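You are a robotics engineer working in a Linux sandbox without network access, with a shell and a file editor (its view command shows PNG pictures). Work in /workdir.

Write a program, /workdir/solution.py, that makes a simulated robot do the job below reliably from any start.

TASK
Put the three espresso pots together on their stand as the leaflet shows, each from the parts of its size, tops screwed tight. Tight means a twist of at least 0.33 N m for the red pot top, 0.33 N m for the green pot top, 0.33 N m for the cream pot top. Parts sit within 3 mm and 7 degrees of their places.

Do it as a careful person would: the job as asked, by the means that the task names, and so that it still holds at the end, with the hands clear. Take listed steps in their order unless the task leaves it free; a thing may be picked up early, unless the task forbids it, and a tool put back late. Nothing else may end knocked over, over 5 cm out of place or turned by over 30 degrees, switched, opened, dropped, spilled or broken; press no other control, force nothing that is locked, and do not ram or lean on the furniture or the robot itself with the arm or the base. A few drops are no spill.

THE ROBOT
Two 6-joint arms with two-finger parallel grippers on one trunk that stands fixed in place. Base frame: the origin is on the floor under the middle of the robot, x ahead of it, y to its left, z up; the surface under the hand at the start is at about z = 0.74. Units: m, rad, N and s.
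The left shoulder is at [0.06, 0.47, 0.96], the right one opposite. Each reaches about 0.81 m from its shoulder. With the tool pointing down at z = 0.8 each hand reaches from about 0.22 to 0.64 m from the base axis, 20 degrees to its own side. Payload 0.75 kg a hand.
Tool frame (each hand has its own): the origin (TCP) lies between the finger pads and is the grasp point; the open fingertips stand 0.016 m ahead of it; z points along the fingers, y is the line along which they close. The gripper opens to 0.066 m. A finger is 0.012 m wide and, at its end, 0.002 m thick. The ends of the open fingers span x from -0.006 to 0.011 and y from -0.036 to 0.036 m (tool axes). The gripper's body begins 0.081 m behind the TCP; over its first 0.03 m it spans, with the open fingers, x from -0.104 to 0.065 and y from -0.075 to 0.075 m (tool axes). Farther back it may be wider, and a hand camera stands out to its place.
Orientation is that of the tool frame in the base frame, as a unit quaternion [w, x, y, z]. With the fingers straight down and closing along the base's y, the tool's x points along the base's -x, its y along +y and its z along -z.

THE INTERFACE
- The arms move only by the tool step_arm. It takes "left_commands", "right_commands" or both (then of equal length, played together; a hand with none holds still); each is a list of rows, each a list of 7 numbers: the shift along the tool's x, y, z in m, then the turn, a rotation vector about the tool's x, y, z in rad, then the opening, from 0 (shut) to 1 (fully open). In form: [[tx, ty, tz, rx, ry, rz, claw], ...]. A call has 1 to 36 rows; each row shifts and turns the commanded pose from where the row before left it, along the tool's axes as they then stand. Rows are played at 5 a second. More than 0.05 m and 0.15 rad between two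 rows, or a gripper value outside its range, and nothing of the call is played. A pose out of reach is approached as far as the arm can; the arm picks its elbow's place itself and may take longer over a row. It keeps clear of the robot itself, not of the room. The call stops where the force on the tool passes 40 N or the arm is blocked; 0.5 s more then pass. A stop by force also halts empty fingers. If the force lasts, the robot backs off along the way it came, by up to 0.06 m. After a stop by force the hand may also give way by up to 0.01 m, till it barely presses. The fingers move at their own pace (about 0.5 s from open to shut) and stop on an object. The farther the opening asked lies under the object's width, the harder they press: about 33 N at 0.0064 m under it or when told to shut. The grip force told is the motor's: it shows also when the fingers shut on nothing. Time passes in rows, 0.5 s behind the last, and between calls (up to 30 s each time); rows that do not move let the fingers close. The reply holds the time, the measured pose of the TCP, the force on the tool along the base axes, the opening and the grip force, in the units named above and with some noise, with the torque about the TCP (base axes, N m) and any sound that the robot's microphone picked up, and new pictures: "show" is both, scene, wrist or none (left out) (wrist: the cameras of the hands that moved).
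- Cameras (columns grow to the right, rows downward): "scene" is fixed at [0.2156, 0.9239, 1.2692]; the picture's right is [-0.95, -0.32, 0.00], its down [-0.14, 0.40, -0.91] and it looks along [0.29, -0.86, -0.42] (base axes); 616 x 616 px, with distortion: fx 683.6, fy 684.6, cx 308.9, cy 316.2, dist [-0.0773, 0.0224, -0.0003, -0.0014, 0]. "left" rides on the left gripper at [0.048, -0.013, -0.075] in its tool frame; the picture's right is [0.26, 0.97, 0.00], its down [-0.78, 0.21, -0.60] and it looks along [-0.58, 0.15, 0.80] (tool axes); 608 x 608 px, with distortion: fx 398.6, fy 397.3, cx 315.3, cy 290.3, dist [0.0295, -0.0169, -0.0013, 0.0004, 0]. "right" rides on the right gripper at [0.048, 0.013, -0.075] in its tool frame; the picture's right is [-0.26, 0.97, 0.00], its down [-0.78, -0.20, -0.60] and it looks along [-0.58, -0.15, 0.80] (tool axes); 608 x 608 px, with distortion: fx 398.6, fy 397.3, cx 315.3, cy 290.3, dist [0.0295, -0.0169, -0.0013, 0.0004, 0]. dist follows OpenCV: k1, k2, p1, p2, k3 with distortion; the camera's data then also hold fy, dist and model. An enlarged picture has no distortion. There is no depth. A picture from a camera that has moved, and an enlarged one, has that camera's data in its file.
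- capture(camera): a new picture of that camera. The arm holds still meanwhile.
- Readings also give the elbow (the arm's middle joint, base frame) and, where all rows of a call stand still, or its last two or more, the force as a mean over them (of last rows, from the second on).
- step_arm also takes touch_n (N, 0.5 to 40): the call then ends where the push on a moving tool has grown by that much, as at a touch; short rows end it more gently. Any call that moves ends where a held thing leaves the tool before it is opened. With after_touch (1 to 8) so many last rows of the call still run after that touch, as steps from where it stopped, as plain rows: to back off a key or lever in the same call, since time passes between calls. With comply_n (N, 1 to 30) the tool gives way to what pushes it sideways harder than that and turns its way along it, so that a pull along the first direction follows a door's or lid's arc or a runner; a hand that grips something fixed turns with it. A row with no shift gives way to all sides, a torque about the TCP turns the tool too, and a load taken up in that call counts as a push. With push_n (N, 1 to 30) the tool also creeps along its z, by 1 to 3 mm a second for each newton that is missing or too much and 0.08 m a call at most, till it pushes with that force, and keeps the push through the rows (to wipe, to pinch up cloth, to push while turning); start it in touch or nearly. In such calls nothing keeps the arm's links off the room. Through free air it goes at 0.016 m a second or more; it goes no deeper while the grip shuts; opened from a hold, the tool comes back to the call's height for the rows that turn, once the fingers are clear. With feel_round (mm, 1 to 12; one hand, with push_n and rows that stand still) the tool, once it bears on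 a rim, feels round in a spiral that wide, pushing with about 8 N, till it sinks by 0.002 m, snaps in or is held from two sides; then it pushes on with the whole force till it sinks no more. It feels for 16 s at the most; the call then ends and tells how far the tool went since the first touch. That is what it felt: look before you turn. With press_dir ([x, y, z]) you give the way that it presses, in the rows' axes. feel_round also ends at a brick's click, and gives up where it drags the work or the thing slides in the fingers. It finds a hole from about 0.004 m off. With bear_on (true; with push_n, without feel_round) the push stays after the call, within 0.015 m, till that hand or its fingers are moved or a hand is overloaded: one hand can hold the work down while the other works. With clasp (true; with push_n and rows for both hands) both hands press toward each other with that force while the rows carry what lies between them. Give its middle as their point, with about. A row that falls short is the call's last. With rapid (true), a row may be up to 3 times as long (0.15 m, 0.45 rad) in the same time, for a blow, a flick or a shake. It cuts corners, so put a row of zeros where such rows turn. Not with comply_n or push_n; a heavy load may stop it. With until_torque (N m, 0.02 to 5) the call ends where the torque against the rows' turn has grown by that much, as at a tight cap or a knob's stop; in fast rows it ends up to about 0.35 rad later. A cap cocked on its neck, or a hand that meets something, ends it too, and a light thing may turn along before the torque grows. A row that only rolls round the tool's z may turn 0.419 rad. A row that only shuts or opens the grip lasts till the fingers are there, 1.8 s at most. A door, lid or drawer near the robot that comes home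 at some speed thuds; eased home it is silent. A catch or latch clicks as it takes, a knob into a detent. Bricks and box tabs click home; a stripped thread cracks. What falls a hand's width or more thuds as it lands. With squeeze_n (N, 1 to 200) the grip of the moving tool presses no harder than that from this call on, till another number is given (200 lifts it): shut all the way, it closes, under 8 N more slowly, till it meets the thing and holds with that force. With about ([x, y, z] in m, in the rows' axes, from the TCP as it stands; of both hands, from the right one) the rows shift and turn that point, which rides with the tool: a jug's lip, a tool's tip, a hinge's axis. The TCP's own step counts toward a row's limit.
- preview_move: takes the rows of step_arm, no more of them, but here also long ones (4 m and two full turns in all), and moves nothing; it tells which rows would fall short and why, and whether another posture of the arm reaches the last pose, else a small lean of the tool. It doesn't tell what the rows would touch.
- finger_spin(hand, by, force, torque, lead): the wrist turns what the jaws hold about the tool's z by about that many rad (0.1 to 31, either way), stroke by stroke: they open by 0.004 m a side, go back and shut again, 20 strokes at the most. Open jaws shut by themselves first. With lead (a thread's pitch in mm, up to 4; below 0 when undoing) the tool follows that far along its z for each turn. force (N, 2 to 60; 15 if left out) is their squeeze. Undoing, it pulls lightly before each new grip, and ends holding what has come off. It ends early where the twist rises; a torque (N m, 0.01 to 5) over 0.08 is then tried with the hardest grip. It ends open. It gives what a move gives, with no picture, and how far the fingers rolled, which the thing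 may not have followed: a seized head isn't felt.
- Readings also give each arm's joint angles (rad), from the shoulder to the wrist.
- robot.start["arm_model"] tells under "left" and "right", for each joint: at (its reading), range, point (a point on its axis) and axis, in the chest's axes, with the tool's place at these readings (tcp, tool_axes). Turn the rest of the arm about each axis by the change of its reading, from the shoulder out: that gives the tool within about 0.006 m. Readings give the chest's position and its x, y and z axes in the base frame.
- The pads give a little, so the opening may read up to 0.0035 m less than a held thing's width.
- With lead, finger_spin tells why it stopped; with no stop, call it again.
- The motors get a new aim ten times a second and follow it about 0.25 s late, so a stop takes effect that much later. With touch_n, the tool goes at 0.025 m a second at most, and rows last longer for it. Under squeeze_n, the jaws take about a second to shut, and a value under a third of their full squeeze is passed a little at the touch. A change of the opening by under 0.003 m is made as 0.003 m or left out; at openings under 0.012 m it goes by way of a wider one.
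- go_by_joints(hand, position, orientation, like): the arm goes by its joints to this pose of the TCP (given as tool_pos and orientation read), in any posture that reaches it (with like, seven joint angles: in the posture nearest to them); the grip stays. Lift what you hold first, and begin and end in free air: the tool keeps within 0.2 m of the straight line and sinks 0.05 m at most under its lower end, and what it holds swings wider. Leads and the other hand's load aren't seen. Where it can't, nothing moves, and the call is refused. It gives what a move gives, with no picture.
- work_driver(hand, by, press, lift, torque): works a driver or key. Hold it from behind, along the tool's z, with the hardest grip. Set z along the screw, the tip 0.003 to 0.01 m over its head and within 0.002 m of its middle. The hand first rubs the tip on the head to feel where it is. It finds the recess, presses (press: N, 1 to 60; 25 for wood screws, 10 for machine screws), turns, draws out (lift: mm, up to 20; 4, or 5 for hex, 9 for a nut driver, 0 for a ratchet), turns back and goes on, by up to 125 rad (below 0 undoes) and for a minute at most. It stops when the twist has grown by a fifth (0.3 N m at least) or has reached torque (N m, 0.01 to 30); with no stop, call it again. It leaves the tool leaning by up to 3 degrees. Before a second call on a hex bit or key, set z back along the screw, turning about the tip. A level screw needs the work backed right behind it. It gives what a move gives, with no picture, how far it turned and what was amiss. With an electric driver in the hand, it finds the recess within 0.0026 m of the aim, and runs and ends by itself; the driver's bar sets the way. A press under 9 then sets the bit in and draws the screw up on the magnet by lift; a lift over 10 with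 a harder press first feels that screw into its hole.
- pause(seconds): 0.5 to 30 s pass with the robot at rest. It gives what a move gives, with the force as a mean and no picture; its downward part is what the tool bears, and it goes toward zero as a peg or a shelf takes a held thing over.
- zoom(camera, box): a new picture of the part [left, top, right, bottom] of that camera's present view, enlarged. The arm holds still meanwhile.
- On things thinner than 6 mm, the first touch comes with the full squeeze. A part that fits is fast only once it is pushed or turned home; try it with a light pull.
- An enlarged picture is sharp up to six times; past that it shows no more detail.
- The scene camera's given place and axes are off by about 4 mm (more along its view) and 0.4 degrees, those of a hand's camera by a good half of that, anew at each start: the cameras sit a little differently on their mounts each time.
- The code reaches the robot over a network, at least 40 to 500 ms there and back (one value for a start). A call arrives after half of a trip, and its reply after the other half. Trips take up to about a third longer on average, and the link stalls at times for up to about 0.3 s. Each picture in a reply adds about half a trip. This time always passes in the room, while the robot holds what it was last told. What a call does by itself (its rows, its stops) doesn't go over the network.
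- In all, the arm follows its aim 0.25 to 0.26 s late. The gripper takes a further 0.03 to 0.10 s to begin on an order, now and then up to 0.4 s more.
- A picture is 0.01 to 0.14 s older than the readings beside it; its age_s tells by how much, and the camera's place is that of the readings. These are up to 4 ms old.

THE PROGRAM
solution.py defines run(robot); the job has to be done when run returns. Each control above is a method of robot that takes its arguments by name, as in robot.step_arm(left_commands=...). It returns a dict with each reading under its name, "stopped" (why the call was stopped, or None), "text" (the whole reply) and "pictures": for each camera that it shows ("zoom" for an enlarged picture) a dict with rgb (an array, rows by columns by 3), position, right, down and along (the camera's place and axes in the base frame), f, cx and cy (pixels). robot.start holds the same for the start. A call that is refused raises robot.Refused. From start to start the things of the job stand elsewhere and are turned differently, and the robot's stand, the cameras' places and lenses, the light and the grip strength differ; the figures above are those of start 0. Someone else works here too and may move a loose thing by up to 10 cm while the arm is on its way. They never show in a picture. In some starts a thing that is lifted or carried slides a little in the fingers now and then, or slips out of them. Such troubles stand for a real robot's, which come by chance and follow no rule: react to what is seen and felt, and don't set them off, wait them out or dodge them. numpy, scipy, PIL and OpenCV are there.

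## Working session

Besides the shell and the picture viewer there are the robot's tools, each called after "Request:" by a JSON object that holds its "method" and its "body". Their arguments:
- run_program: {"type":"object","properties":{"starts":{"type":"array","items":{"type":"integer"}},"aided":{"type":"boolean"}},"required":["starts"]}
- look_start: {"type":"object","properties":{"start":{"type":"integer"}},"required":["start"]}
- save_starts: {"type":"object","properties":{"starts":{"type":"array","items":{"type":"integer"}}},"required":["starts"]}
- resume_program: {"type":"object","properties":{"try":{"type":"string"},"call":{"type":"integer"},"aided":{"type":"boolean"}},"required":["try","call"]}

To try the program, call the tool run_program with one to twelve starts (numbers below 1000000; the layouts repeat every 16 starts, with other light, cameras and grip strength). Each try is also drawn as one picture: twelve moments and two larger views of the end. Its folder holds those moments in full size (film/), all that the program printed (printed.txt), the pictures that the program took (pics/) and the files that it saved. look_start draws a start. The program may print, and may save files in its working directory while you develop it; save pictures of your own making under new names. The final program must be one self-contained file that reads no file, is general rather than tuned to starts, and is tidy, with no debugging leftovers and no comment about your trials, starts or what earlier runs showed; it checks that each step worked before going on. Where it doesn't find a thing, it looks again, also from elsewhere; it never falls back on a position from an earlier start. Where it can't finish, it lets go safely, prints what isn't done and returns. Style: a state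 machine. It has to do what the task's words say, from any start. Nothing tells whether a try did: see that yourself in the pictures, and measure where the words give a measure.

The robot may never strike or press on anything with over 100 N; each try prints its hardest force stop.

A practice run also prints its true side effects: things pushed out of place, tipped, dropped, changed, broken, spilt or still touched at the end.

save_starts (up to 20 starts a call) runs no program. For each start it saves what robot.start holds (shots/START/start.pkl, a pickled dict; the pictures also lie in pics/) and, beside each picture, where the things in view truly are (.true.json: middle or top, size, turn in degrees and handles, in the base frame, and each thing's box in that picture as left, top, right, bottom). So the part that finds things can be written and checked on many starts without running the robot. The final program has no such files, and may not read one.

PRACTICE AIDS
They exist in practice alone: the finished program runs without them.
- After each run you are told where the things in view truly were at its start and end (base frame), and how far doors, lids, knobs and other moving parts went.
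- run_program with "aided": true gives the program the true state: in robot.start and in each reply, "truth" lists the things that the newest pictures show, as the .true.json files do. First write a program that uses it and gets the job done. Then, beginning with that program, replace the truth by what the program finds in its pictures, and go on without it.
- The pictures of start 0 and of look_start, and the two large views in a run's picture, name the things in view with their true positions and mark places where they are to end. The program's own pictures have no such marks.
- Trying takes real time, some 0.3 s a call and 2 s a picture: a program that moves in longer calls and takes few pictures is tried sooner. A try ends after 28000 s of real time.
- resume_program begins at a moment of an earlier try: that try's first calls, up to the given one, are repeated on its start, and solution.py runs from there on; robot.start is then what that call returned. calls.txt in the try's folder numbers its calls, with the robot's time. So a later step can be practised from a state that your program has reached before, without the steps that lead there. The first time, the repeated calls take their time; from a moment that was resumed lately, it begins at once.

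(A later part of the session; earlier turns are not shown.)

```bash
cd /workdir; head -c 29000 src/70_job.py
```

```text
# ---------------------------------------------------------------- the job

def way_out(pose):
    """The way nearest to straight up along which open fingers leave what is between them."""
    return unit(np.array([0, 0, 1.0]) - pose[Z, Y] * pose[:3, Y])


class Job:
    """The state machine. Each state is a method that does one step, checks it, and names the next state."""

    PATIENCE = 10
    SIGHTINGS = [(0.33, 0, 0, 0), (0.25, 0.1, -1, 0), (0.22, 0.4, -2.2, 0), (0.22, 0.35, 0, 0.3), (0.22, 0.8, 0, 0),
                 (0.22, 0.35, 0, -0.3), (0.25, 0.1, 1, 0), (0.22, 0.4, 2.2, 0)]
    SURVEY = np.array([(0.32, 0.08), (0.32, 0.3), (0.32, 0.54), (0.48, 0.44), (0.48, 0.18), (0.62, 0.08), (0.62, 0.32),
                       (0.62, 0.56), (0.76, 0.44), (0.76, 0.2)])
    CORNERS = np.array([(0.255, -0.72), (0.86, 0.66)])
    THREAD_LEAD, THREAD_DEPTH, TIGHT, AMPLE_TURN = 2.5 * MM / (2 * np.pi), 5 * MM, 0.33, 18.5

    def __init__(self, robot):
        self.robot, self.room = robot, Room()
        self.hands = [Hand(robot, side) for side in ("left", "right")]
        self.steps = [self.room.parts[kind, size] for kind in STEPS for size in range(3)]
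        self.state, self.setbacks = "calibrate", 0
        self.hand, self.part, self.way = self.hands[0], None, None
        self.origin, self.station, self.sighted = None, None, None
        self.looks, self.mishaps, self.lowerings, self.pinches = 0, 0, 0, 0
        self.span, self.inside = 0.0, False

    def step(self):
        try:
            self.state = getattr(self, self.state)()
        except (Trouble, self.robot.Refused) as trouble:
            self.note(f"In state {self.state}: {trouble}")
            self.state = {"recover": "finish", "finish": None}.get(self.state, "recover")

    # ------------------------------------------------------------ helpers

    def note(self, setback):
        """Tells of a setback, and remembers where the hand was, so that the next try differs."""
        print(setback)
        (self.part or self).setbacks += 1
        if self.part:
            self.part.failures.append(self.hand.pose())

    def doubt(self):
        """Marks an insert that lies uppermost in the pot for a new check."""
        for part in self.room.pot(self.part.size)[-1:]:
            part.suspect = part.INSERT

    def park(self, hand):
        if not hand.parked:
            hand.open_to(FULL_OPENING)
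            hand.follow(self.room.path(hand, shift(0.3, -0.47 * hand.mirror, 1.03) @ tool_down(0)))
            hand.parked = True

    def travel(self, hand, pose):
        """Takes a hand through free air to a pose, with the other one out of its way."""
        self.park(self.hands[hand is self.hands[0]])
        self.hand, hand.parked = hand, False
        hand.follow(self.room.path(hand, pose), speed=0.65 if hand.load else 1, rest=1)

    def overlook(self, places, distance, aside=0.0):
        """Views from above of some places on the table, each by the hand on that side."""
        views = []
        for place in sorted(places, key=lambda place: (place[Y] < 0) != (self.hand.side == "right")):
            hand, target = self.hands[int(place[Y] < 0)], np.r_[place[:2], TABLE]
            pose = self.room.sighting(hand, target, distance, 0.6 * hand.heading_to(target) + aside * hand.mirror, -0.25)
            if pose is not None:
                hand.open_to(FULL_OPENING)
                self.travel(hand, pose)
                views.append(hand.look())
        return views

    def search(self, views, low, high):
        """Looks in the views for all parts that have no pose."""
        for view in views:
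            view.cover([apply(self.room.leaflet, Leaflet.CORNERS)])
        wanted = [part for part in self.room.parts.values() if part.pose is None and (part in self.steps or not self.part)]
        area = Area(np.maximum(low, self.CORNERS[0]), np.minimum(high, self.CORNERS[1]))
        Search(views, area).find(wanted, self.room.known())
        self.room.left_end = max([self.room.left_end] + [part.pose[Y, 3] + 0.13 for part in self.room.known()])

    def look_at(self, part):
        return self.hand.look(apply(part.pose, [0, 0, part.shape.height * 0.6]), part.shape.radius + 28 * MM)

    def overhead(self, hand, part, aside=0.0):
        """A tool pose for a steep look at a part; None if the hand has none."""
        middle = apply(part.pose, part.middle)
        return self.room.sighting(hand, middle, 0.28, hand.heading_to(middle) + aside * hand.mirror, -0.2)

    def examine(self, part, view):
        """Measures a loose part anew. False if it isn't there."""
        fit = examined(part, view, near(self.room.known(part), part.pose, 70 * MM))
        perched = part.lowest(fit.pose) > TABLE + 25 * MM and not part.placed
        least = part.LEAST + (0.05 if lying(fit.pose) else -0.1 if perched else -0.05)
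        found = fit.support > least and part.lowest(fit.pose) > TABLE - 7 * MM
        if found:
            part.pose = part.oriented(fit.pose, [view])
        return found

    def hiders(self, thing):
        return near(self.room.known(thing), thing.pose, 0.2)

    def move_pot(self, thing, pose):
        """Gives a new pose to one thing of the pot in work; the others go along."""
        move = pose @ inverse(thing.pose)
        for other in {thing, *self.room.pot(self.part.size)}:
            other.pose = move @ other.pose

    def measure_seat(self):
        """Measures what takes the part anew, if it is in view. A closed boiler is first found by its disc."""
        seat, pot = self.room.seat_of(self.part), self.room.pot(self.part.size)
        view, guide = self.look_at(seat), pot[-1] if isinstance(self.part, Top) else seat
        hiders = self.hiders(guide)
        for reach in (4 * MM, 12 * MM):
            fit = seat_fit(guide, view, hiders, reach)
            if fit.support > 0.33 and guide.genuine(fit.pose, view, hiders):
                self.move_pot(guide, fit.pose)
                break
        else:
            if fit.count >= 25:
                raise Trouble(f"the place of the {self.part.name} is not seen")
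        if guide is not seat and (fit := seat_fit(seat, view, self.hiders(seat))).support > 0.28:
            self.move_pot(seat, fit.pose)
        self.range_seat(view, 1.0)

    def range_seat(self, view, share):
        """A basket has the least play in its place: its boiler's pose is corrected by this share of a finer fit."""
        if isinstance(self.part, Basket) and self.way.final:
            seat = self.room.seat_of(self.part)
            fit = ranged_fit(seat, view, self.hiders(seat))
            if fit.support > 0.33 and fit.count > 40:
                self.move_pot(seat, nudged(seat.pose, share * between(seat.pose, fit.pose)))

    def measure_load(self, least, change=0.0):
        """Measures how the part lies in the fingers, with at least this support; a small change is left out."""
        hand, part = self.hand, self.part
        part.pose = hand.pose() @ hand.load_pose
        if self.mishaps > 2:
            return
        view = self.look_at(part)
        fit = held_fit(part, view, hand.pose())
        if fit.support < least and self.mishaps < 2:
            raise Trouble(f"the {part.name} is not seen well in the fingers")
        moved = length(apply(fit.pose, part.points()) - apply(part.pose, part.points())).mean()
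        if fit.support >= least and moved > change:
            part.pose, hand.load_pose = fit.pose, inverse(hand.pose()) @ fit.pose
        if change:
            self.range_seat(view, 0.5)

    def confirms(self, fit, view):
        """Whether a fit at the part's place is the part. A basket's bare flange looks like a gasket, but lies lower."""
        part, seat = self.part, self.room.seat_of(self.part)
        if isinstance(part, Gasket):
            bare = seat_fit(seat, view, near(self.room.known(seat, part), seat.pose, 0.2), 6 * MM)
            rise = (fit.pose - self.room.place_of(part))[Z, 3] / MM
            if rise < -3 or fit.support + 0.05 * min(rise, 1) < bare.support - 0.11:
                return False
        return fit.support > part.LEAST - 0.05 and part.genuine(fit.pose, view, self.hiders(part))

    def entry(self):
        """The height over its place at which the held part is still free, and the fingertips are clear of the pot."""
        tips = apply(inverse(self.hand.load_pose), Fingers(self.hand.opening).ends())[:, Z].min()
        return max(self.part.ENTRY * MM, 2 * MM - self.part.level - tips) if self.way.final else 4 * MM

    def delivery(self):
        """The tool pose that has the held part at its place."""
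        place = self.way.place
        if self.way.final:
            place = self.room.place_of(self.part)
            place = place @ turn(Z, self.part.SPINS[np.abs(wrapped(self.part.SPINS + yaw_of(place) - yaw_of(self.way.place))).argmin()])
        return place @ inverse(self.hand.load_pose)

    def reach(self, pose, point, height):
        """Brings the open fingers down round something from a height."""
        hand, above = self.hand, shift(*height * way_out(pose)) @ pose
        hand.glide(above, speed=0.4)
        hand.settle(above, point, across=1 * MM, along=2.5 * MM, tries=5)
        hand.glide(pose, speed=0.15)
        hand.settle(pose, point, across=1 * MM, along=0.8 * MM, tries=5)

    def shut(self, squeeze, opening=0.0):
        """Closes the fingers; a part that shifts between them as they close may stop the call."""
        try:
            self.hand.grip(opening, squeeze_n=squeeze)
        except Trouble:
            self.hand.grip(opening)

    def draw_in(self):
        """Draws the fingers together inside a top, and checks that they have come off its wall."""
        opening = max(self.span - 19 * MM, 14 * MM)
        for rest in (1, 8):
            self.hand.grip(opening, rest)
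            if self.hand.opening < opening + 6 * MM:
                return
        raise Trouble(f"the fingers are caught in the {self.part.name}")

    def let_go(self):
        """Frees the fingers from what they are round or in, and lifts them off it."""
        hand = self.hand
        hand.load = None
        if self.inside:
            self.draw_in()
        else:
            hand.grip(max(hand.opening + 9 * MM, 13 * MM))
        hand.withdraw(30 * MM * way_out(hand.pose()), speed=0.3)
        self.inside = False

    def holds(self):
        return self.hand.opening > max(1.5 * MM, 0.5 * self.part.width)

    # ------------------------------------------------------------ getting to know the room

    def calibrate(self):
        """Finds the stand, and learns from sightings of it how the arms and cameras truly sit."""
        for hand in self.hands:
            hand.synchronise()
            self.park(hand)
            hand.find_mount(self.robot.capture(camera=hand.side)["pictures"][hand.side])
        middle, picture = np.array([0.5, 0, TABLE]), self.robot.capture(camera="scene")["pictures"]["scene"]
        fit = find_stand(View(picture, camera_pose(picture)), middle)
        fit = fit or next(filter(None, (find_stand(view, middle) for view in self.overlook([(0.5, 0.1), (0.5, -0.1)], 0.42))), None)
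        if fit is None:
            raise Trouble("the stand is not seen")
        calibration = Calibration(self.hands, shift(*fit.pose[:2, 3], TABLE) @ turn(Z, yaw_of(fit.pose)))
        for hand, (distance, lean, roll, side) in itertools.product(self.hands, self.SIGHTINGS):
            target = calibration.stand[:3, 3]
            pose = self.room.sighting(hand, target, distance, hand.heading_to(target), lean, turn(X, side) @ turn(Z, roll))
            if pose is not None:
                self.travel(hand, pose)
                view = hand.look()
                start = slid(Stand(), calibration.stand, [view], 0.03 if hand.sightings else 0.06)[0]
                fit = Fit(Stand(), start, [0.02] * 3 + [0.06] * 3, [view], np.array([10, 7, 5, 3, 2, 1.5]) * MM)
                if fit.support > 0.45:
                    calibration.add(view, fit)
                    calibration.solve()
        if min(len(hand.sightings) for hand in self.hands) < 4:
            raise Trouble("the stand was not seen from enough sides")
        self.room.set_stand(calibration.stand)
        return "survey"

    def survey(self):
        """Looks over the whole table for the leaflet and the loose parts; again from elsewhere if one is missing."""
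        room = self.room
        before = {part: part.pose for part in self.steps if not part.placed}
        for part in before:
            part.pose = None
        for offset, distance, aside in (((0, 0), 0.42, 0), ((0.03, 0.05), 0.36, 0.7)):
            views = self.overlook([*(self.SURVEY + offset), *((self.SURVEY + offset) * [1, -1])], distance, aside)
            room.leaflet = find_leaflet(views, room.stand) if room.leaflet is None else room.leaflet
            if room.leaflet is not None:
                self.search(views, *self.CORNERS)
                room.bare = room.bare or bare_spots(views)
                if all(part.pose is not None for part in self.steps):
                    break
            views.clear()
        for part, pose in before.items():
            part.pose = pose if part.pose is None else part.pose
        if room.leaflet is None:
            raise Trouble("the leaflet is not seen")
        for size in range(3):
            cup, basket = room.parts[Cup, size], room.parts[Basket, size]
            if cup.pose is None and basket.pose is not None and not basket.placed and not lying(basket.pose):
                cup.pose = shift(*basket.pose[:2, 3], BOARD) if basket.pose[Z, 3] > TABLE + 5 * MM else None
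        return "choose"

    def locate(self):
        """Looks for a part round the spot where it was last. One that was lost at its place may sit there after all."""
        part, place = self.part, self.room.place_of(self.part)
        part.lost_at, part.pose = apply(part.pose, part.middle), None
        offsets = np.array([(-0.06, 0), (0.03, 0.07), (0.03, -0.07)]) @ turn(Z, part.setbacks)[:2, :2]
        views = self.overlook(part.lost_at[:2] + offsets, 0.33)
        if views:
            self.search(views, part.lost_at[:2] - 0.2, part.lost_at[:2] + 0.2)
        if part.pose is None and length((part.lost_at - place[:3, 3])[:2]) < 35 * MM and self.looks < 3:
            part.pose, self.station = place, None
            return "verify"
        return "choose"

    # ------------------------------------------------------------ moving a part

    def choose(self):
        """Takes the leaflet's next step, for the pots not given up: a missing part first, else the least troubled one."""
        lost = {part.size for part in self.steps if part.setbacks > self.PATIENCE}
        due = [part for part in self.steps if part.size not in lost and not (part.placed and part.tight)]
        if not due:
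            return "finish"
        self.part = min((part for part in due if type(part) is type(due[0])),
                        key=lambda part: (part.pose is not None, part.setbacks // 3))
        self.looks, self.pinches, self.station, self.sighted = 0, 0, None, None
        suspect = self.room.suspect(self.part.size)
        if suspect and not self.room.on_pot(self.part):
            self.part, suspect.suspect, suspect.placed = suspect, False, False
            return "verify"
        if self.part.pose is None:
            self.part.setbacks += self.PATIENCE // 2
            return "survey"
        if self.part.placed:
            return "enter"
        self.way = self.room.route(self.hands, self.part)
        if self.way.cost == np.inf:
            self.note(f"No hand can take the {self.part.name} where it is seen.")
            return "locate"
        return "approach"

    def unsighted(self):
        """Whether the part will hide its place once it is held, and the hand has not measured that place yet."""
        return isinstance(self.part, Top) and self.way.final and self.sighted is not self.way.hand

    def sight(self):
        """Measures the part's place with the empty hand, turned as it will bring the part."""
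        part, hand, room, seat = self.part, self.way.hand, self.room, self.room.seat_of(self.part)
        hand.open_to(FULL_OPENING)
        self.travel(hand, room.vantage(hand, self.way.place @ self.way.grasp, part, seat, room.pot(part.size)[1:]))
        self.measure_seat()
        self.sighted = hand
        return "approach"

    def close_vantage(self):
        """A tool pose over the grasp from which the camera sees the part."""
        part, hand, pose = self.part, self.way.hand, self.part.pose @ self.way.grasp
        hand.open_to(part.width + 14 * MM)
        return self.room.vantage(hand, shift(*part.over() * way_out(pose)) @ pose, part, part)

    def approach(self):
        """Measures the part from close by with the hand turned as it will take it; or from above, if that view is poor."""
        if self.unsighted():
            return "sight"
        part, hand, pose, steep = self.part, self.way.hand, self.close_vantage(), None
        if unit((pose @ hand.mount)[:3, 3] - apply(part.pose, part.middle))[Z] < 0.45 or part.setbacks % 2:
            steep = self.overhead(hand, part)
        self.travel(hand, pose if steep is None else steep)
        if not self.examine(part, self.look_at(part)):
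            self.note(f"The {part.name} is not where it was.")
            return "locate"
        part.pose, self.looks = part.levelled(part.pose), self.looks + 1
        self.way = self.room.route(self.hands if self.looks < 3 else [hand], part)
        if self.way.cost == np.inf:
            raise Trouble(f"no hand can take the {part.name}")
        turned = steep is None and length(between(pose, part.pose @ self.way.grasp)[3:]) > 0.4
        if self.unsighted() or self.looks < 4 and (self.way.hand is not hand or turned):
            return "approach"
        return "take" if steep is None else "align"

    def align(self):
        """Corrects a measure from above by a look with the hand turned as it will take the part."""
        part = self.part
        self.travel(self.hand, self.close_vantage())
        fit = flat_fit(part, self.look_at(part), near(self.room.known(part), part.pose, 70 * MM))
        if fit.support < 0.15:
            self.note(f"The {part.name} is no longer seen.")
            return "locate"
        part.pose = part.levelled(fit.pose) if fit.support > 0.3 else part.pose
        return "take"

    def take(self):
        """Grips the part, checks its width, and lifts it."""
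        part, hand = self.part, self.hand
        self.reach(part.pose @ self.way.grasp, Fingers.TIP, part.over())
        self.shut(part.SQUEEZE)
        if not self.holds() or not -3.5 * MM < hand.opening - part.width < part.SLACK * MM:
            raise Trouble(f"the fingers did not close on the {part.name} as they should")
        if part.HOLD:
            self.shut(part.HOLD)
        pads = Fingers.TIP - [0, 0, part.bite]
        hand.load, hand.load_pose = part, inverse(hand.pose()) @ part.pose
        self.origin, self.mishaps = part.pose, 0
        hand.load_pose[Y, 3] -= apply(hand.load_pose @ self.way.grasp, pads)[Y]
        lifts = np.array([shift(z=height * MM) for height in (20, 35, 50, 65, 80)])
        gaps = self.room.clearance(apply(lifts @ hand.pose(), hand.points()), [part])
        hand.withdraw(lifts[np.argmax(gaps >= min(8 * MM, gaps.max())), :3, 3], speed=0.3)
        return "carry"

    def carry(self):
        """Brings the part over its place, and measures both from there."""
        part, hand, room = self.part, self.hand, self.room
        pose = shift(z=part.hover()) @ self.delivery()
        seat, measuring = room.seat_of(part), self.way.final and not self.sighted
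        others = [other for other in room.pot(part.size) if other is not seat]
        self.travel(hand, room.vantage(hand, pose, part, seat, others) if measuring else shift(z=20 * MM) @ pose)
        if not self.holds():
            raise Trouble(f"the {part.name} has slipped out")
        self.measure_load(part.CLEAR - 0.13)
        if measuring:
            self.measure_seat()
        self.lowerings = 0
        return "lower"

    def lower(self):
        """Lines the part up, lowers it as far as the fingers allow, and lets go; or lifts it again if it is held up."""
        part, hand, final = self.part, self.hand, self.way.final
        heights = max(part.hover(), self.entry() + 5 * MM), self.entry() + 3 * MM
        hand.glide(*(shift(z=height) @ self.delivery() for height in heights), speed=0.3, rest=1)
        self.measure_load(0.25, 1 * MM)
        pose, point = self.delivery(), apply(hand.load_pose, [0, 0, part.nose * final])
        spare = 0.5 * MM if part.INSERT and final else 1 * MM
        above = shift(z=self.entry() + spare + self.lowerings * 0.7 * MM) @ pose
        ready = hand.settle(above, point, along=2 * spare + 0.8 * MM, tries=12, lifting=False)
        if not (part.INSERT and final):
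            ready = hand.sink(shift(z=1 * MM if part.TIPPY else -1 * MM) @ pose, point)
        self.lowerings += 1
        if not ready and self.lowerings < 3:
            return "lower"
        part.pose = pose @ hand.load_pose
        self.let_go()
        self.station, self.looks = hand.pose(), 0
        return "verify" if final else "choose"

    def verify(self):
        """Checks that the part sits in its place. A look that leaves doubt is followed by one from above."""
        part, hand, room = self.part, self.hand, self.room
        place, self.looks = room.place_of(part), self.looks + 1
        part.pose = shift(*place[:3, 3]) @ turn(Z, yaw_of(part.pose))
        steep = self.overhead(hand, part, 0.5 * (self.looks - 1)) if self.station is None or self.looks > 1 else None
        station = shift(z=-15 * MM) @ (hand.pose() if self.station is None else self.station)
        self.travel(hand, room.vantage(hand, station, part, part, room.pot(part.size)) if steep is None else steep)
        view = self.look_at(part)
        fit = placed_fit(part, view, self.hiders(part))
        if not self.confirms(fit, view):
            self.note(f"The {part.name} is not seen in its place.")
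            if self.looks == 1:
                return "verify"
            self.doubt()
            return "locate"
        part.pose = part.oriented(fit.pose, [view])
        base = room.parts[Boiler, part.size] if isinstance(part, Disc) else room.seat_of(part)
        borne = base.genuine(base.pose, view, self.hiders(base))
        if steep is not None and (fit := seat_fit(base, view, self.hiders(base), 6 * MM)).support > 0.38:
            part.pose = shift(*(base.pose - fit.pose)[:3, 3]) @ part.pose
        if borne and part.sits(place, lenient=self.pinches > 2):
            part.pose = place if part.INSERT else shift(z=(place - part.pose)[Z, 3]) @ part.levelled(part.pose)
            part.placed = True
            return "choose"
        if borne and part.nearly_sits(place) and self.pinches < 4:
            return "centre"
        if part.INSERT and self.looks == 1:
            return "verify"
        self.note(f"The {part.name} does not sit well.")
        self.doubt()
        return "choose"

    def centre(self):
        """Nudges an insert home by a light pinch of the boiler's neck; behind its middle, where that is too wide."""
        part, boiler = self.part, self.room.parts[Boiler, self.part.size]
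        miss, radius, room_to_spare = (part.pose - boiler.pose)[:2, 3], boiler.width / 2, FULL_OPENING / 2 - 1.5 * MM
        way = unit(part.pose[:2, Z] if tilt_of(part.pose) > 2 * DEG and length(miss) < 3 * MM else miss)
        half = min(room_to_spare - length(miss) / 2, radius)
        back = np.sqrt(radius ** 2 - half ** 2) + 7.5 * MM if half < radius else 0
        aside = unit(miss) * max(0, half + length(miss) - room_to_spare)
        pinches = {hand: self.room.pinch(hand, boiler, way, back) for hand in self.hands}
        hand = min(self.hands, key=lambda hand: pinches[hand][0] + 1.5 * (hand is not self.hand))
        pose, self.pinches = pinches[hand][1], self.pinches + 1
        hand.open_to(FULL_OPENING)
        self.travel(hand, shift(z=35 * MM) @ pose)
        self.reach(shift(*aside) @ pose, Fingers.TIP, 18 * MM)
        hand.settle(pose, Fingers.TIP, across=1 * MM, along=1.2 * MM, tries=4)
        self.shut(6, 2 * half - 2.5 * MM if back else 0)
        self.let_go()
        self.station, self.looks = hand.pose(), 0
        return "verify"

    # ------------------------------------------------------------ screwing a top

    def enter(self):
        """Puts the fingers into the top, and spreads them to feel its width."""
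        top = self.part
        self.way = self.room.strokes(self.hands, top)
        if self.way.cost == np.inf:
            raise Trouble(f"no hand can turn the {top.name}")
        hand, hub = self.way.hand, top.hub(self.way.lean)
        hand.open_to(max(top.span - 20 * MM, 15 * MM))
        self.travel(hand, self.room.vantage(hand, shift(z=25 * MM) @ top.spread(self.way, 1), top, top))
        if not self.examine(top, self.look_at(top)):
            self.note(f"The {top.name} is not seen on its boiler.")
            top.placed, self.looks = False, 0
            return "locate"
        top.pose, top.drift = top.levelled(top.pose), 0.0
        top.turned, top.push = min(top.turned, self.AMPLE_TURN - 2.5), min(top.push, 20)
        self.inside, self.span = True, top.span
        self.reach(top.spread(self.way, 1), hub, 25 * MM)
        hand.grip(top.span + 2 * MM, rest=2, squeeze_n=200)
        self.span = hand.opening - np.clip(0.47 * (top.span + 2 * MM - hand.opening), 0, 3 * MM)
        return "stroke"

    def stroke(self):
        """Turns the top by one stroke and feels the twist. The push lets the boiler slip on the stand only when it is tight."""
        top, hand, way = self.part, self.hand, self.way
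        hub, poses, ahead = top.hub(way.lean), top.spread(way, np.linspace(1, -1, 9)), turn(Z, way.heading)[:3, X]
        offsets = np.array([shift(*share * top.drift * ahead) for share in np.linspace(0.4, 1, 9)])
        arc, pressed = hand.joints(poses), hand.joints(offsets @ poses)
        hand.press(arc[0], hub, (0, 0, 4, 8), self.span - 2 * MM)
        hand.press(pressed[0], hub, (12, top.push), self.span + 3 * MM)
        strain = hand.force
        hand.follow(pressed, speed=0.6, rest=1, point=hub, push=top.push)
        miss, strain = hand.miss(poses[-1], hub)[:3], max(strain, hand.force)
        if miss[Z] < -10 * MM:
            raise Trouble(f"the fingers have lost the {top.name}")
        top.twists.append(hand.twist)
        hand.press(arc[-1], hub, (8, 0), self.span - 2 * MM)
        self.draw_in()
        if top.turned * self.THREAD_LEAD < self.THREAD_DEPTH:
            top.pose = shift(z=-2 * way.half * self.THREAD_LEAD) @ top.pose
        top.turned += 2 * way.half
        if (top.rises()[-3:] > self.TIGHT + 0.03).sum() >= 2 or top.turned > self.AMPLE_TURN + 3 * (way.lean < 0.4):
            return "leave"
        top.drift = np.clip(top.drift + 0.6 * miss @ ahead, -8 * MM, 8 * MM)
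        if top.turned > 8 and top.push < 21 or top.turned > 13.5 and strain < 31:
            top.push = min(top.push + 3, 31)
        elif strain > 37:
            top.push -= 2
        hand.follow(np.vstack([hand.q, arc[::-1]]), rest=1)
        hand.settle(top.spread(way, 1), hub, across=1 * MM, along=2 * MM, tries=2)
        return "stroke"

    def leave(self):
        """Takes the fingers out, and checks that the top has gone down its thread and is tight."""
        top, hand = self.part, self.hand
        self.let_go()
        self.travel(hand, self.room.vantage(hand, shift(z=-15 * MM) @ hand.pose(), top, top))
        if not self.examine(top, self.look_at(top)):
            raise Trouble(f"the {top.name} is not seen")
        depth = self.room.place_of(top)[Z, 3] - top.pose[Z, 3]
        twisted = top.rises()[-4:].max() > self.TIGHT or top.turned > self.AMPLE_TURN
        top.pose, top.tight = top.levelled(top.pose), depth > 3 * MM and twisted
        if not top.tight:
            self.note(f"The {top.name} is not tight yet.")
            top.setbacks, top.placed = top.setbacks + 2, depth > 0.5 * MM
            top.turned, top.twists = max(depth, 0) / self.THREAD_LEAD, []
        return "choose"

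    # ------------------------------------------------------------ setbacks, and the end

    def recover(self):
        """Frees the hand after a setback, keeping hold of a part if it still can go on with it."""
        hand, part, lately = self.hand, self.part, self.hand.lately
        hand.read(self.robot.pause(seconds=1))
        hand.synchronise()
        if part and length((hand.pose() - self.room.seats[part.size].pose)[:2, 3]) < 0.11:
            self.doubt()
        if hand.load and self.holds() and self.mishaps < 4:
            hand.withdraw([0, 0, 20 * MM])
            self.mishaps += 1
            if self.mishaps > 1:
 
```

```bash
cd /workdir; tail -c +29001 src/70_job.py
```

```text
               self.way, hand.load_pose = self.way._replace(place=self.origin, final=False), inverse(self.way.grasp)
            return "carry"
        if hand.load and not self.holds():
            part.pose, hand.load, self.looks = hand.pose(lately) @ hand.load_pose, None, 0
            hand.withdraw([0, 0, 30 * MM])
            return "locate"
        if part is None:
            return "finish" if self.setbacks > 2 else "calibrate" if self.room.stand is None else "survey"
        self.let_go()
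        return "choose"

    def finish(self):
        """Takes the hands clear, and tells what is not done."""
        for part in self.steps:
            if not (part.placed and part.tight):
                print(f"Not done: the {part.name} is not {'tight' if part.placed else 'in its place'}.")
        for hand in sorted(self.hands, key=lambda hand: hand is not self.hand):
            if hand is not self.hand or not self.inside:
                self.park(hand)


def run(robot):
    job = Job(robot)
    while job.state:
        job.step()
```

```bash
cd /workdir; cat dev.py; cat ck.py; cat sec.py; cat q1.py; cat fo.py; grep -n ">>" runs/050_start88/dev.txt | head -70
```

```text
import json as _json, pickle as _pickle, time as _time, traceback as _tb
np.set_printoptions(precision=4, suppress=True, linewidth=200)
SZ={'small':0,'medium':1,'large':2,'red':0,'green':1,'cream':2}
class Rec:
    """dev wrapper: logs calls and saves pictures under the call number"""
    def __init__(s, robot, n=0):
        s.robot=robot; s.n=n; s.start=robot.start; s.Refused=robot.Refused; s.log=open('log.jsonl','w'); s.truth={}
        s.note(robot.start)
    def note(s,r):
        for t in r.get('truth',[]) or []:
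            w=t['name'].split()
            s.truth[(w[-1],SZ.get(w[0]))]=dict(t,n=s.n)
    def __getattr__(s,name):
        def call(**kw):
            s.n+=1
            r=getattr(s.robot,name)(**kw); s.note(r)
            d={k:v for k,v in r.items() if k not in('pictures','text','chest axes','chest position')}
            d.update(n=s.n,call=name,kw={k:(len(v) if 'commands' in k else v) for k,v in kw.items()})
            extra=[l for l in r.get('text','').split('\n') if l and not l.startswith(('left','right','chest','time'))]
            if name not in('capture','zoom') and extra: d['text']=extra
            s.log.write(_json.dumps(d,default=str)+'\n'); s.log.flush()
            return r
        return call
def dump(name,obj): _pickle.dump(obj,open(name+'.pkl','wb'))
def savepic(robot,pic,name,**extra):
    d=dict(pic,**extra); d['rgb']=cv2.imencode('.png',pic['rgb'][...,::-1],[cv2.IMWRITE_PNG_COMPRESSION,1])[1].tobytes()
    dump('p%04d_%s'%(robot.n,name),d)
def mm(v): return np.round(np.asarray(v)*1e3,1).tolist()
def say(*a):
    with open('dev.txt','a') as f: print(*a,file=f)
def print(*a,file=None):
    if file: file.write(' '.join(map(str,a))+'\n')
    else: say('      >>',*a)
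_send=Arm.send
def _logged(self,aims,**o):
    q0=self.q.copy()
    try: return _send(self,aims,**o)
    finally:
        with open('lag.jsonl','a') as f: f.write(_json.dumps([self.robot.n,self.side,len(aims),q0.tolist(),self.q.tolist(),self.aim.tolist(),0,self.rising.tolist(),self.opening])+'\n')
Arm.send=_logged
_view_of=Hand.view_of
def _saved(self,p):
    v=_view_of(self,p); v.n=self.robot.n
    if p is not self.lens: savepic(self.robot,p,self.side,side=self.side,q=self.q,opening=self.opening,pose=v.pose,tool=self.pose())
    return v
Hand.view_of=_saved
class _P(_pickle.Pickler):
    def persistent_id(s,o):
        if isinstance(o,Rec): return 'robot'
        if isinstance(o,type) and globals().get(o.__name__) is o: return 'cls:'+o.__name__ if o.__module__==Job.__module__ or o in(Transfer,Strokes) else None
        if isinstance(o,np.ndarray) and o.shape==(608,608,3): return 'blank'
def checkpoint(robot,state,name=''):
    _P(open('ck%04d%s.pkl'%(robot.n,name),'wb')).dump((robot.n,robot.truth,state))
def restore(robot,path):
    class U(_pickle.Unpickler):
        def persistent_load(s,i): return robot if i=='robot' else np.zeros((608,608,3),np.uint8) if i=='blank' else globals()[i[4:]]
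    robot.n,robot.truth,state=U(open('/workdir/runs/'+path,'rb')).load(); return state
def scenezoom(robot,at,r,name='scene'):
    p=robot.scene; v=View(p,camera_pose(p)); half=int(np.clip(r*v.scale(np.array(at)),51,300)); c,w=np.clip(v.project(np.array(at)),half,v.size-half).astype(int).tolist()
    Z_=robot.zoom(camera='scene',box=[c-half,w-half,c+half,w+half])['pictures']['zoom']
    cv2.imwrite('z%04d_%s.png'%(robot.n,name),Z_['rgb'][...,::-1])
_inch=Arm.inch
def _inch2(self,step,point,scale):
    a=apply(self.pose(),point); q=self.aim.copy(); _inch(self,step,point,scale)
    with open('inch.txt','a') as f: print(self.robot.n,'want',mm(step[:3]),'got',mm(apply(self.pose(),point)-a),'dq',mm(self.aim-q),self.reply[self.side+'_force'],file=f)
Arm.inch=_inch2
_settle=Arm.settle
def _settle2(self,pose,point=(0,0,0),**k):
    n=self.robot.n; ok=_settle(self,pose,point,**k)
    if k.get('tries')==12: say('      settled',n,self.robot.n,ok,mm(-self.miss(pose,point)[:3]))
    elif not ok and k.get('tries')!=2: say('      unsettled',n,self.robot.n,mm(self.miss(pose,point)))
    return ok
Arm.settle=_settle2
_sink=Arm.sink
def _sink2(self,pose,point,**k):
    n=self.robot.n; left=_sink(self,pose,point,**k); say('      sink',n,self.robot.n,mm(-self.miss(pose,point)[:3]),'q',np.round(self.q,2)); return left
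Arm.sink=_sink2
def _fitlog(name):
    f0=globals()[name]
    def f(part,view,*a):
        before=part.pose.copy(); fit=f0(part,view,*a); nm=getattr(part,'name','ring')
        if nm=='ring' and not isinstance(part.shape,Ring): return fit
        say('     ',name,getattr(view,'n',0),nm,'n%d sup %.2f'%(fit.count,fit.support),mm(between(before,fit.pose)[:3]),'tilt %.1f'%(tilt_of(fit.pose)/DEG))
        with open('fits.pkl','ab') as o: _pickle.dump((getattr(view,'n',0),name,nm,before,fit.pose,fit.support,[(x.local) for x in fit.outlines]),o)
        return fit
    globals()[name]=f
for _n in('flat_fit','examined','held_fit','seat_fit','placed_fit'): _fitlog(_n)
def _true_offset(robot,job,part):
    T=robot.truth; k=(type(part).__name__.lower(),part.size)
    if k not in T: return ''
    t=T[k]; seat=job.room.seat_of(part)
    if part.RESTS_ON:
        u=T.get((part.RESTS_ON.__name__.lower(),part.size))
        if u is None: return ''
        ref=np.array(u['centre'])+[0,0,seat.shape.height/2+part.level]
    else:
        u=T['stand',None]; ref=apply(shift(*u['centre'][:2],TABLE)@turn(Z,u['yaw']*DEG),Stand.SEATS[part.size])
    return 'TRUE %s tilt %s yaw %s (%d)'%(mm(np.array(t['centre'])-[0,0,part.shape.height/2]-ref),t.get('tilt'),t.get('yaw'),t['n']-robot.n)
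RESUME=None; STOP_AT=None; HOOK=None; FZ=[]
_follow=Arm.follow
def _follow2(self,*a,**k):
    _follow(self,*a,**k)
    if k.get('push'): Job.fz='%d/%d/%d'%(k['push'],self.reply[self.side+'_force'][2],self.force)
Arm.follow=_follow2; Job.fz=0
def run(robot):
    robot=Rec(robot); robot.scene=robot.start['pictures'].get('scene')
    job=restore(robot,RESUME) if RESUME else Job(robot)
    if HOOK and HOOK(job): return
    last=None
    while job.state:
        state,t0=job.state,_time.process_time()
        if state!='stroke' or last!='stroke': checkpoint(robot,job,'_'+state)
        if STOP_AT and STOP_AT(job): break
        if state in('approach','enter'):
            w=job.way; say(robot.n,'==',state,job.part.name,*(('%s cost %.2f final %s pitch %.2f'%(w.hand.side,w.cost,w.final,np.arccos(-w.grasp[2,2])),'at',mm(job.part.pose[:3,3])) if state=='approach' else ()))
        elif state not in('choose','stroke'): say(robot.n,' ',state)
        try: job.step()
        except Exception: _tb.print_exc(); say(_tb.format_exc()); break
        last=state; dt=_time.process_time()-t0
        if dt>8: say('      cpu %.0f s'%dt)
        if job.state in('recover','locate'): say('      !!',job.state,job.hand.reply.get('stopped'),'open',mm(job.hand.opening))
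        if state=='take' and job.hand.load: say('      open',mm(job.hand.opening),'of',mm(job.part.width))
        if state=='enter': say('      way',job.way.hand.side,np.round([job.way.cost,job.way.lean,job.way.half],2),'span',mm(job.span),'of',mm(job.part.span),'q',np.round(job.hand.q,2))
        if state=='stroke': t=robot.truth.get(('boiler',job.part.size),{}); FZ.append('%s:%.0f:%s,%s'%(job.fz,job.part.drift*1e3,int(t.get('yaw',0)),t.get('tilt')))
        if state=='stroke' and job.state!='stroke': say('      fz',*FZ); FZ.clear()
        if state=='stroke' and job.state!='stroke': say('      twists',job.part.twists,'turned %.1f'%job.part.turned)
        if state in('verify','leave') and job.part.pose is not None: say('      offset',mm((job.part.pose-job.room.place_of(job.part))[:3,3]),job.state,job.part.placed,job.part.tight,_true_offset(robot,job,job.part))
        if state=='survey': say('      missing',[p.name for p in job.room.parts.values() if p.pose is None],'bare',len(job.room.bare))
    checkpoint(robot,job,'_end')
from fo import *
class U(pickle.Unpickler):
    def persistent_load(s,i): return None if i=='robot' else np.zeros((608,608,3),np.uint8) if i=='blank' else globals()[i[4:]]
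    def find_class(s,m,n): return globals()[n] if n in globals() and not m.startswith('numpy') else super().find_class(m,n)
def loadck(run,pat,k=0):
    return U(open(sorted(glob.glob(run+'/ck'+pat+'.pkl'))[k],'rb')).load()
def picnums(run): return sorted(int(p.split('/p')[-1][:4]) for p in glob.glob(run+'/p[0-9][0-9][0-9][0-9]_*.pkl'))
def surveyviews(run,count=20):
    n=loadck(run,'*_survey')[0]
    return [viewof(run,k) for k in [k for k in picnums(run) if k>n][:count]]
def mm(v): return np.round(np.asarray(v)*1e3,1).tolist()
"""sec.py RUN word... : sections of dev.txt for the parts named"""
import sys,re
run=sys.argv[1]; on=False
for l in open('runs/%s/dev.txt'%run):
    if '==' in l: on=any(w in l for w in sys.argv[2:])
    if on and not re.match(r'\d+   (take|carry|lower|verify|recover)$',l.strip('\n')) and '!!' not in l: print(l.rstrip()[:150].replace('      ','  '))
"""q1.py RUN name k : crops round the true place in the survey views"""
from pl import *
run=runof(sys.argv[1]); L=truths(run); ims=[];lab=[]
for name in sys.argv[4:]:
  V=[]
  for n in picnums(run):
    if int(sys.argv[2])<=n<=int(sys.argv[3]):
        c=L[n][0][name][0]; v=viewof(run,n); u=v.project(c)
        if v.shows(u[None])[0]: V.append((unit(v.eye-c)[2]*v.scale(c),n,v,u,c))
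  for _,n,v,u,c in sorted(V,key=lambda x:-x[0])[:4]:
    h=int(.07*v.scale(c)); ims.append(cv2.getRectSubPix(v.rgb,(2*h,2*h),tuple(map(float,u)))); lab.append('%d %s'%(n,name))
sheet(ims,4,370,labels=lab)
"""fo.py RUN n n n ... : pictures with the logged fits drawn in"""
from dv import *
def fits(run):
    out=[]
    with open(run+'/fits.pkl','rb') as f:
        while True:
            try: out.append(pickle.load(f))
            except EOFError: return out
def viewof(run,n):
    p=loadpic(glob.glob(run+'/p%04d_*.pkl'%n)[0]); v=View(p,p['pose']); v.cover([apply(p['tool'],h) for h in Fingers(p['opening']).hulls()]); v.tool=p['tool']; v.q=p['q']; v.side=p['side']; v.opening=p['opening']; return v
def runof(a): return glob.glob('runs/%s*'%a)[0] if not os.path.isdir('runs/'+a) else 'runs/'+a
def overlay(run,n,F):
    v=viewof(run,n); im=v.rgb.copy()
    for (m,kind,nm,before,pose,sup,loc) in F:
        if m==n and len(loc[0]):
            for u in v.project(apply(pose,loc[0])): cv2.circle(im,(int(u[0]*16),int(u[1]*16)),22,(255,0,255) if kind=='seat_fit' else (0,90,255),-1,cv2.LINE_AA,4)
    return im
if __name__=='__main__':
    ims=[];lab=[]
    for a in sys.argv[1:]:
        if '_' in a: run=runof(a); F=fits(run); continue
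        a=str(min(int(p.split('/p')[-1][:4]) for p in glob.glob(run+'/p[0-9][0-9][0-9][0-9]_*.pkl') if int(p.split('/p')[-1][:4])>=int(a)))
        ims.append(overlay(run,int(a),F)); lab.append(run[5:]+' '+a)
    n=len(ims); c=2 if n<=2 else 3 if n<=6 else 4 if n<=12 else 5
    sheet(ims,c,min(608,1500//c),labels=lab)
44:      >> The medium boiler does not sit well.
81:      >> In state take: the right arm was stopped: stopped in row 4 (right hand): the held thing left the tool; the commanded pose is now the measured one
104:      >> The small basket is not seen in its place.
110:      >> The small basket does not sit well.
146:      >> The large basket is not seen in its place.
152:      >> The large basket does not sit well.
161:      >> In state carry: the large basket is not seen well in the fingers
166:      >> In state carry: the large basket is not seen well in the fingers
173:      >> In state lower: the right arm was stopped: stopped in row 1 (right hand): the held thing left the tool; the commanded pose is now the measured one
189:      >> In state carry: the place of the small basket is not seen
196:      >> In state carry: the place of the small basket is not seen
213:      >> In state carry: the small basket is not seen well in the fingers
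220:      >> In state carry: the place of the small basket is not seen
231:      >> In state approach: no hand can take the large basket
239:      >> In state take: the fingers did not close on the small basket as they should
248:      >> In state carry: the small basket is not seen well in the fingers
253:      >> In state carry: the small basket is not seen well in the fingers
262:      >> No hand can take the large basket where it is seen.
268:      >> The large basket is not where it was.
283:      >> In state carry: the place of the small basket is not seen
290:      >> In state carry: the place of the small basket is not seen
299:      >> No hand can take the medium gasket where it is seen.
302:      >> No hand can take the medium gasket where it is seen.
305:      >> No hand can take the medium gasket where it is seen.
308:      >> No hand can take the medium gasket where it is seen.
311:      >> No hand can take the medium gasket where it is seen.
314:      >> No hand can take the medium gasket where it is seen.
317:      >> No hand can take the medium gasket where it is seen.
320:      >> No hand can take the medium gasket where it is seen.
323:      >> No hand can take the medium gasket where it is seen.
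326:      >> No hand can take the medium gasket where it is seen.
329:      >> No hand can take the medium gasket where it is seen.
333:      >> Not done: the small basket is not in its place.
334:      >> Not done: the large basket is not in its place.
335:      >> Not done: the small gasket is not in its place.
336:      >> Not done: the medium gasket is not in its place.
337:      >> Not done: the large gasket is not in its place.
338:      >> Not done: the small disc is not in its place.
339:      >> Not done: the medium disc is not in its place.
340:      >> Not done: the large disc is not in its place.
341:      >> Not done: the small top is not in its place.
342:      >> Not done: the medium top is not in its place.
343:      >> Not done: the large top is not in its place.
344:      >> Not done: the small lid is not in its place.
345:      >> Not done: the medium lid is not in its place.
346:      >> Not done: the large lid is not in its place.
```

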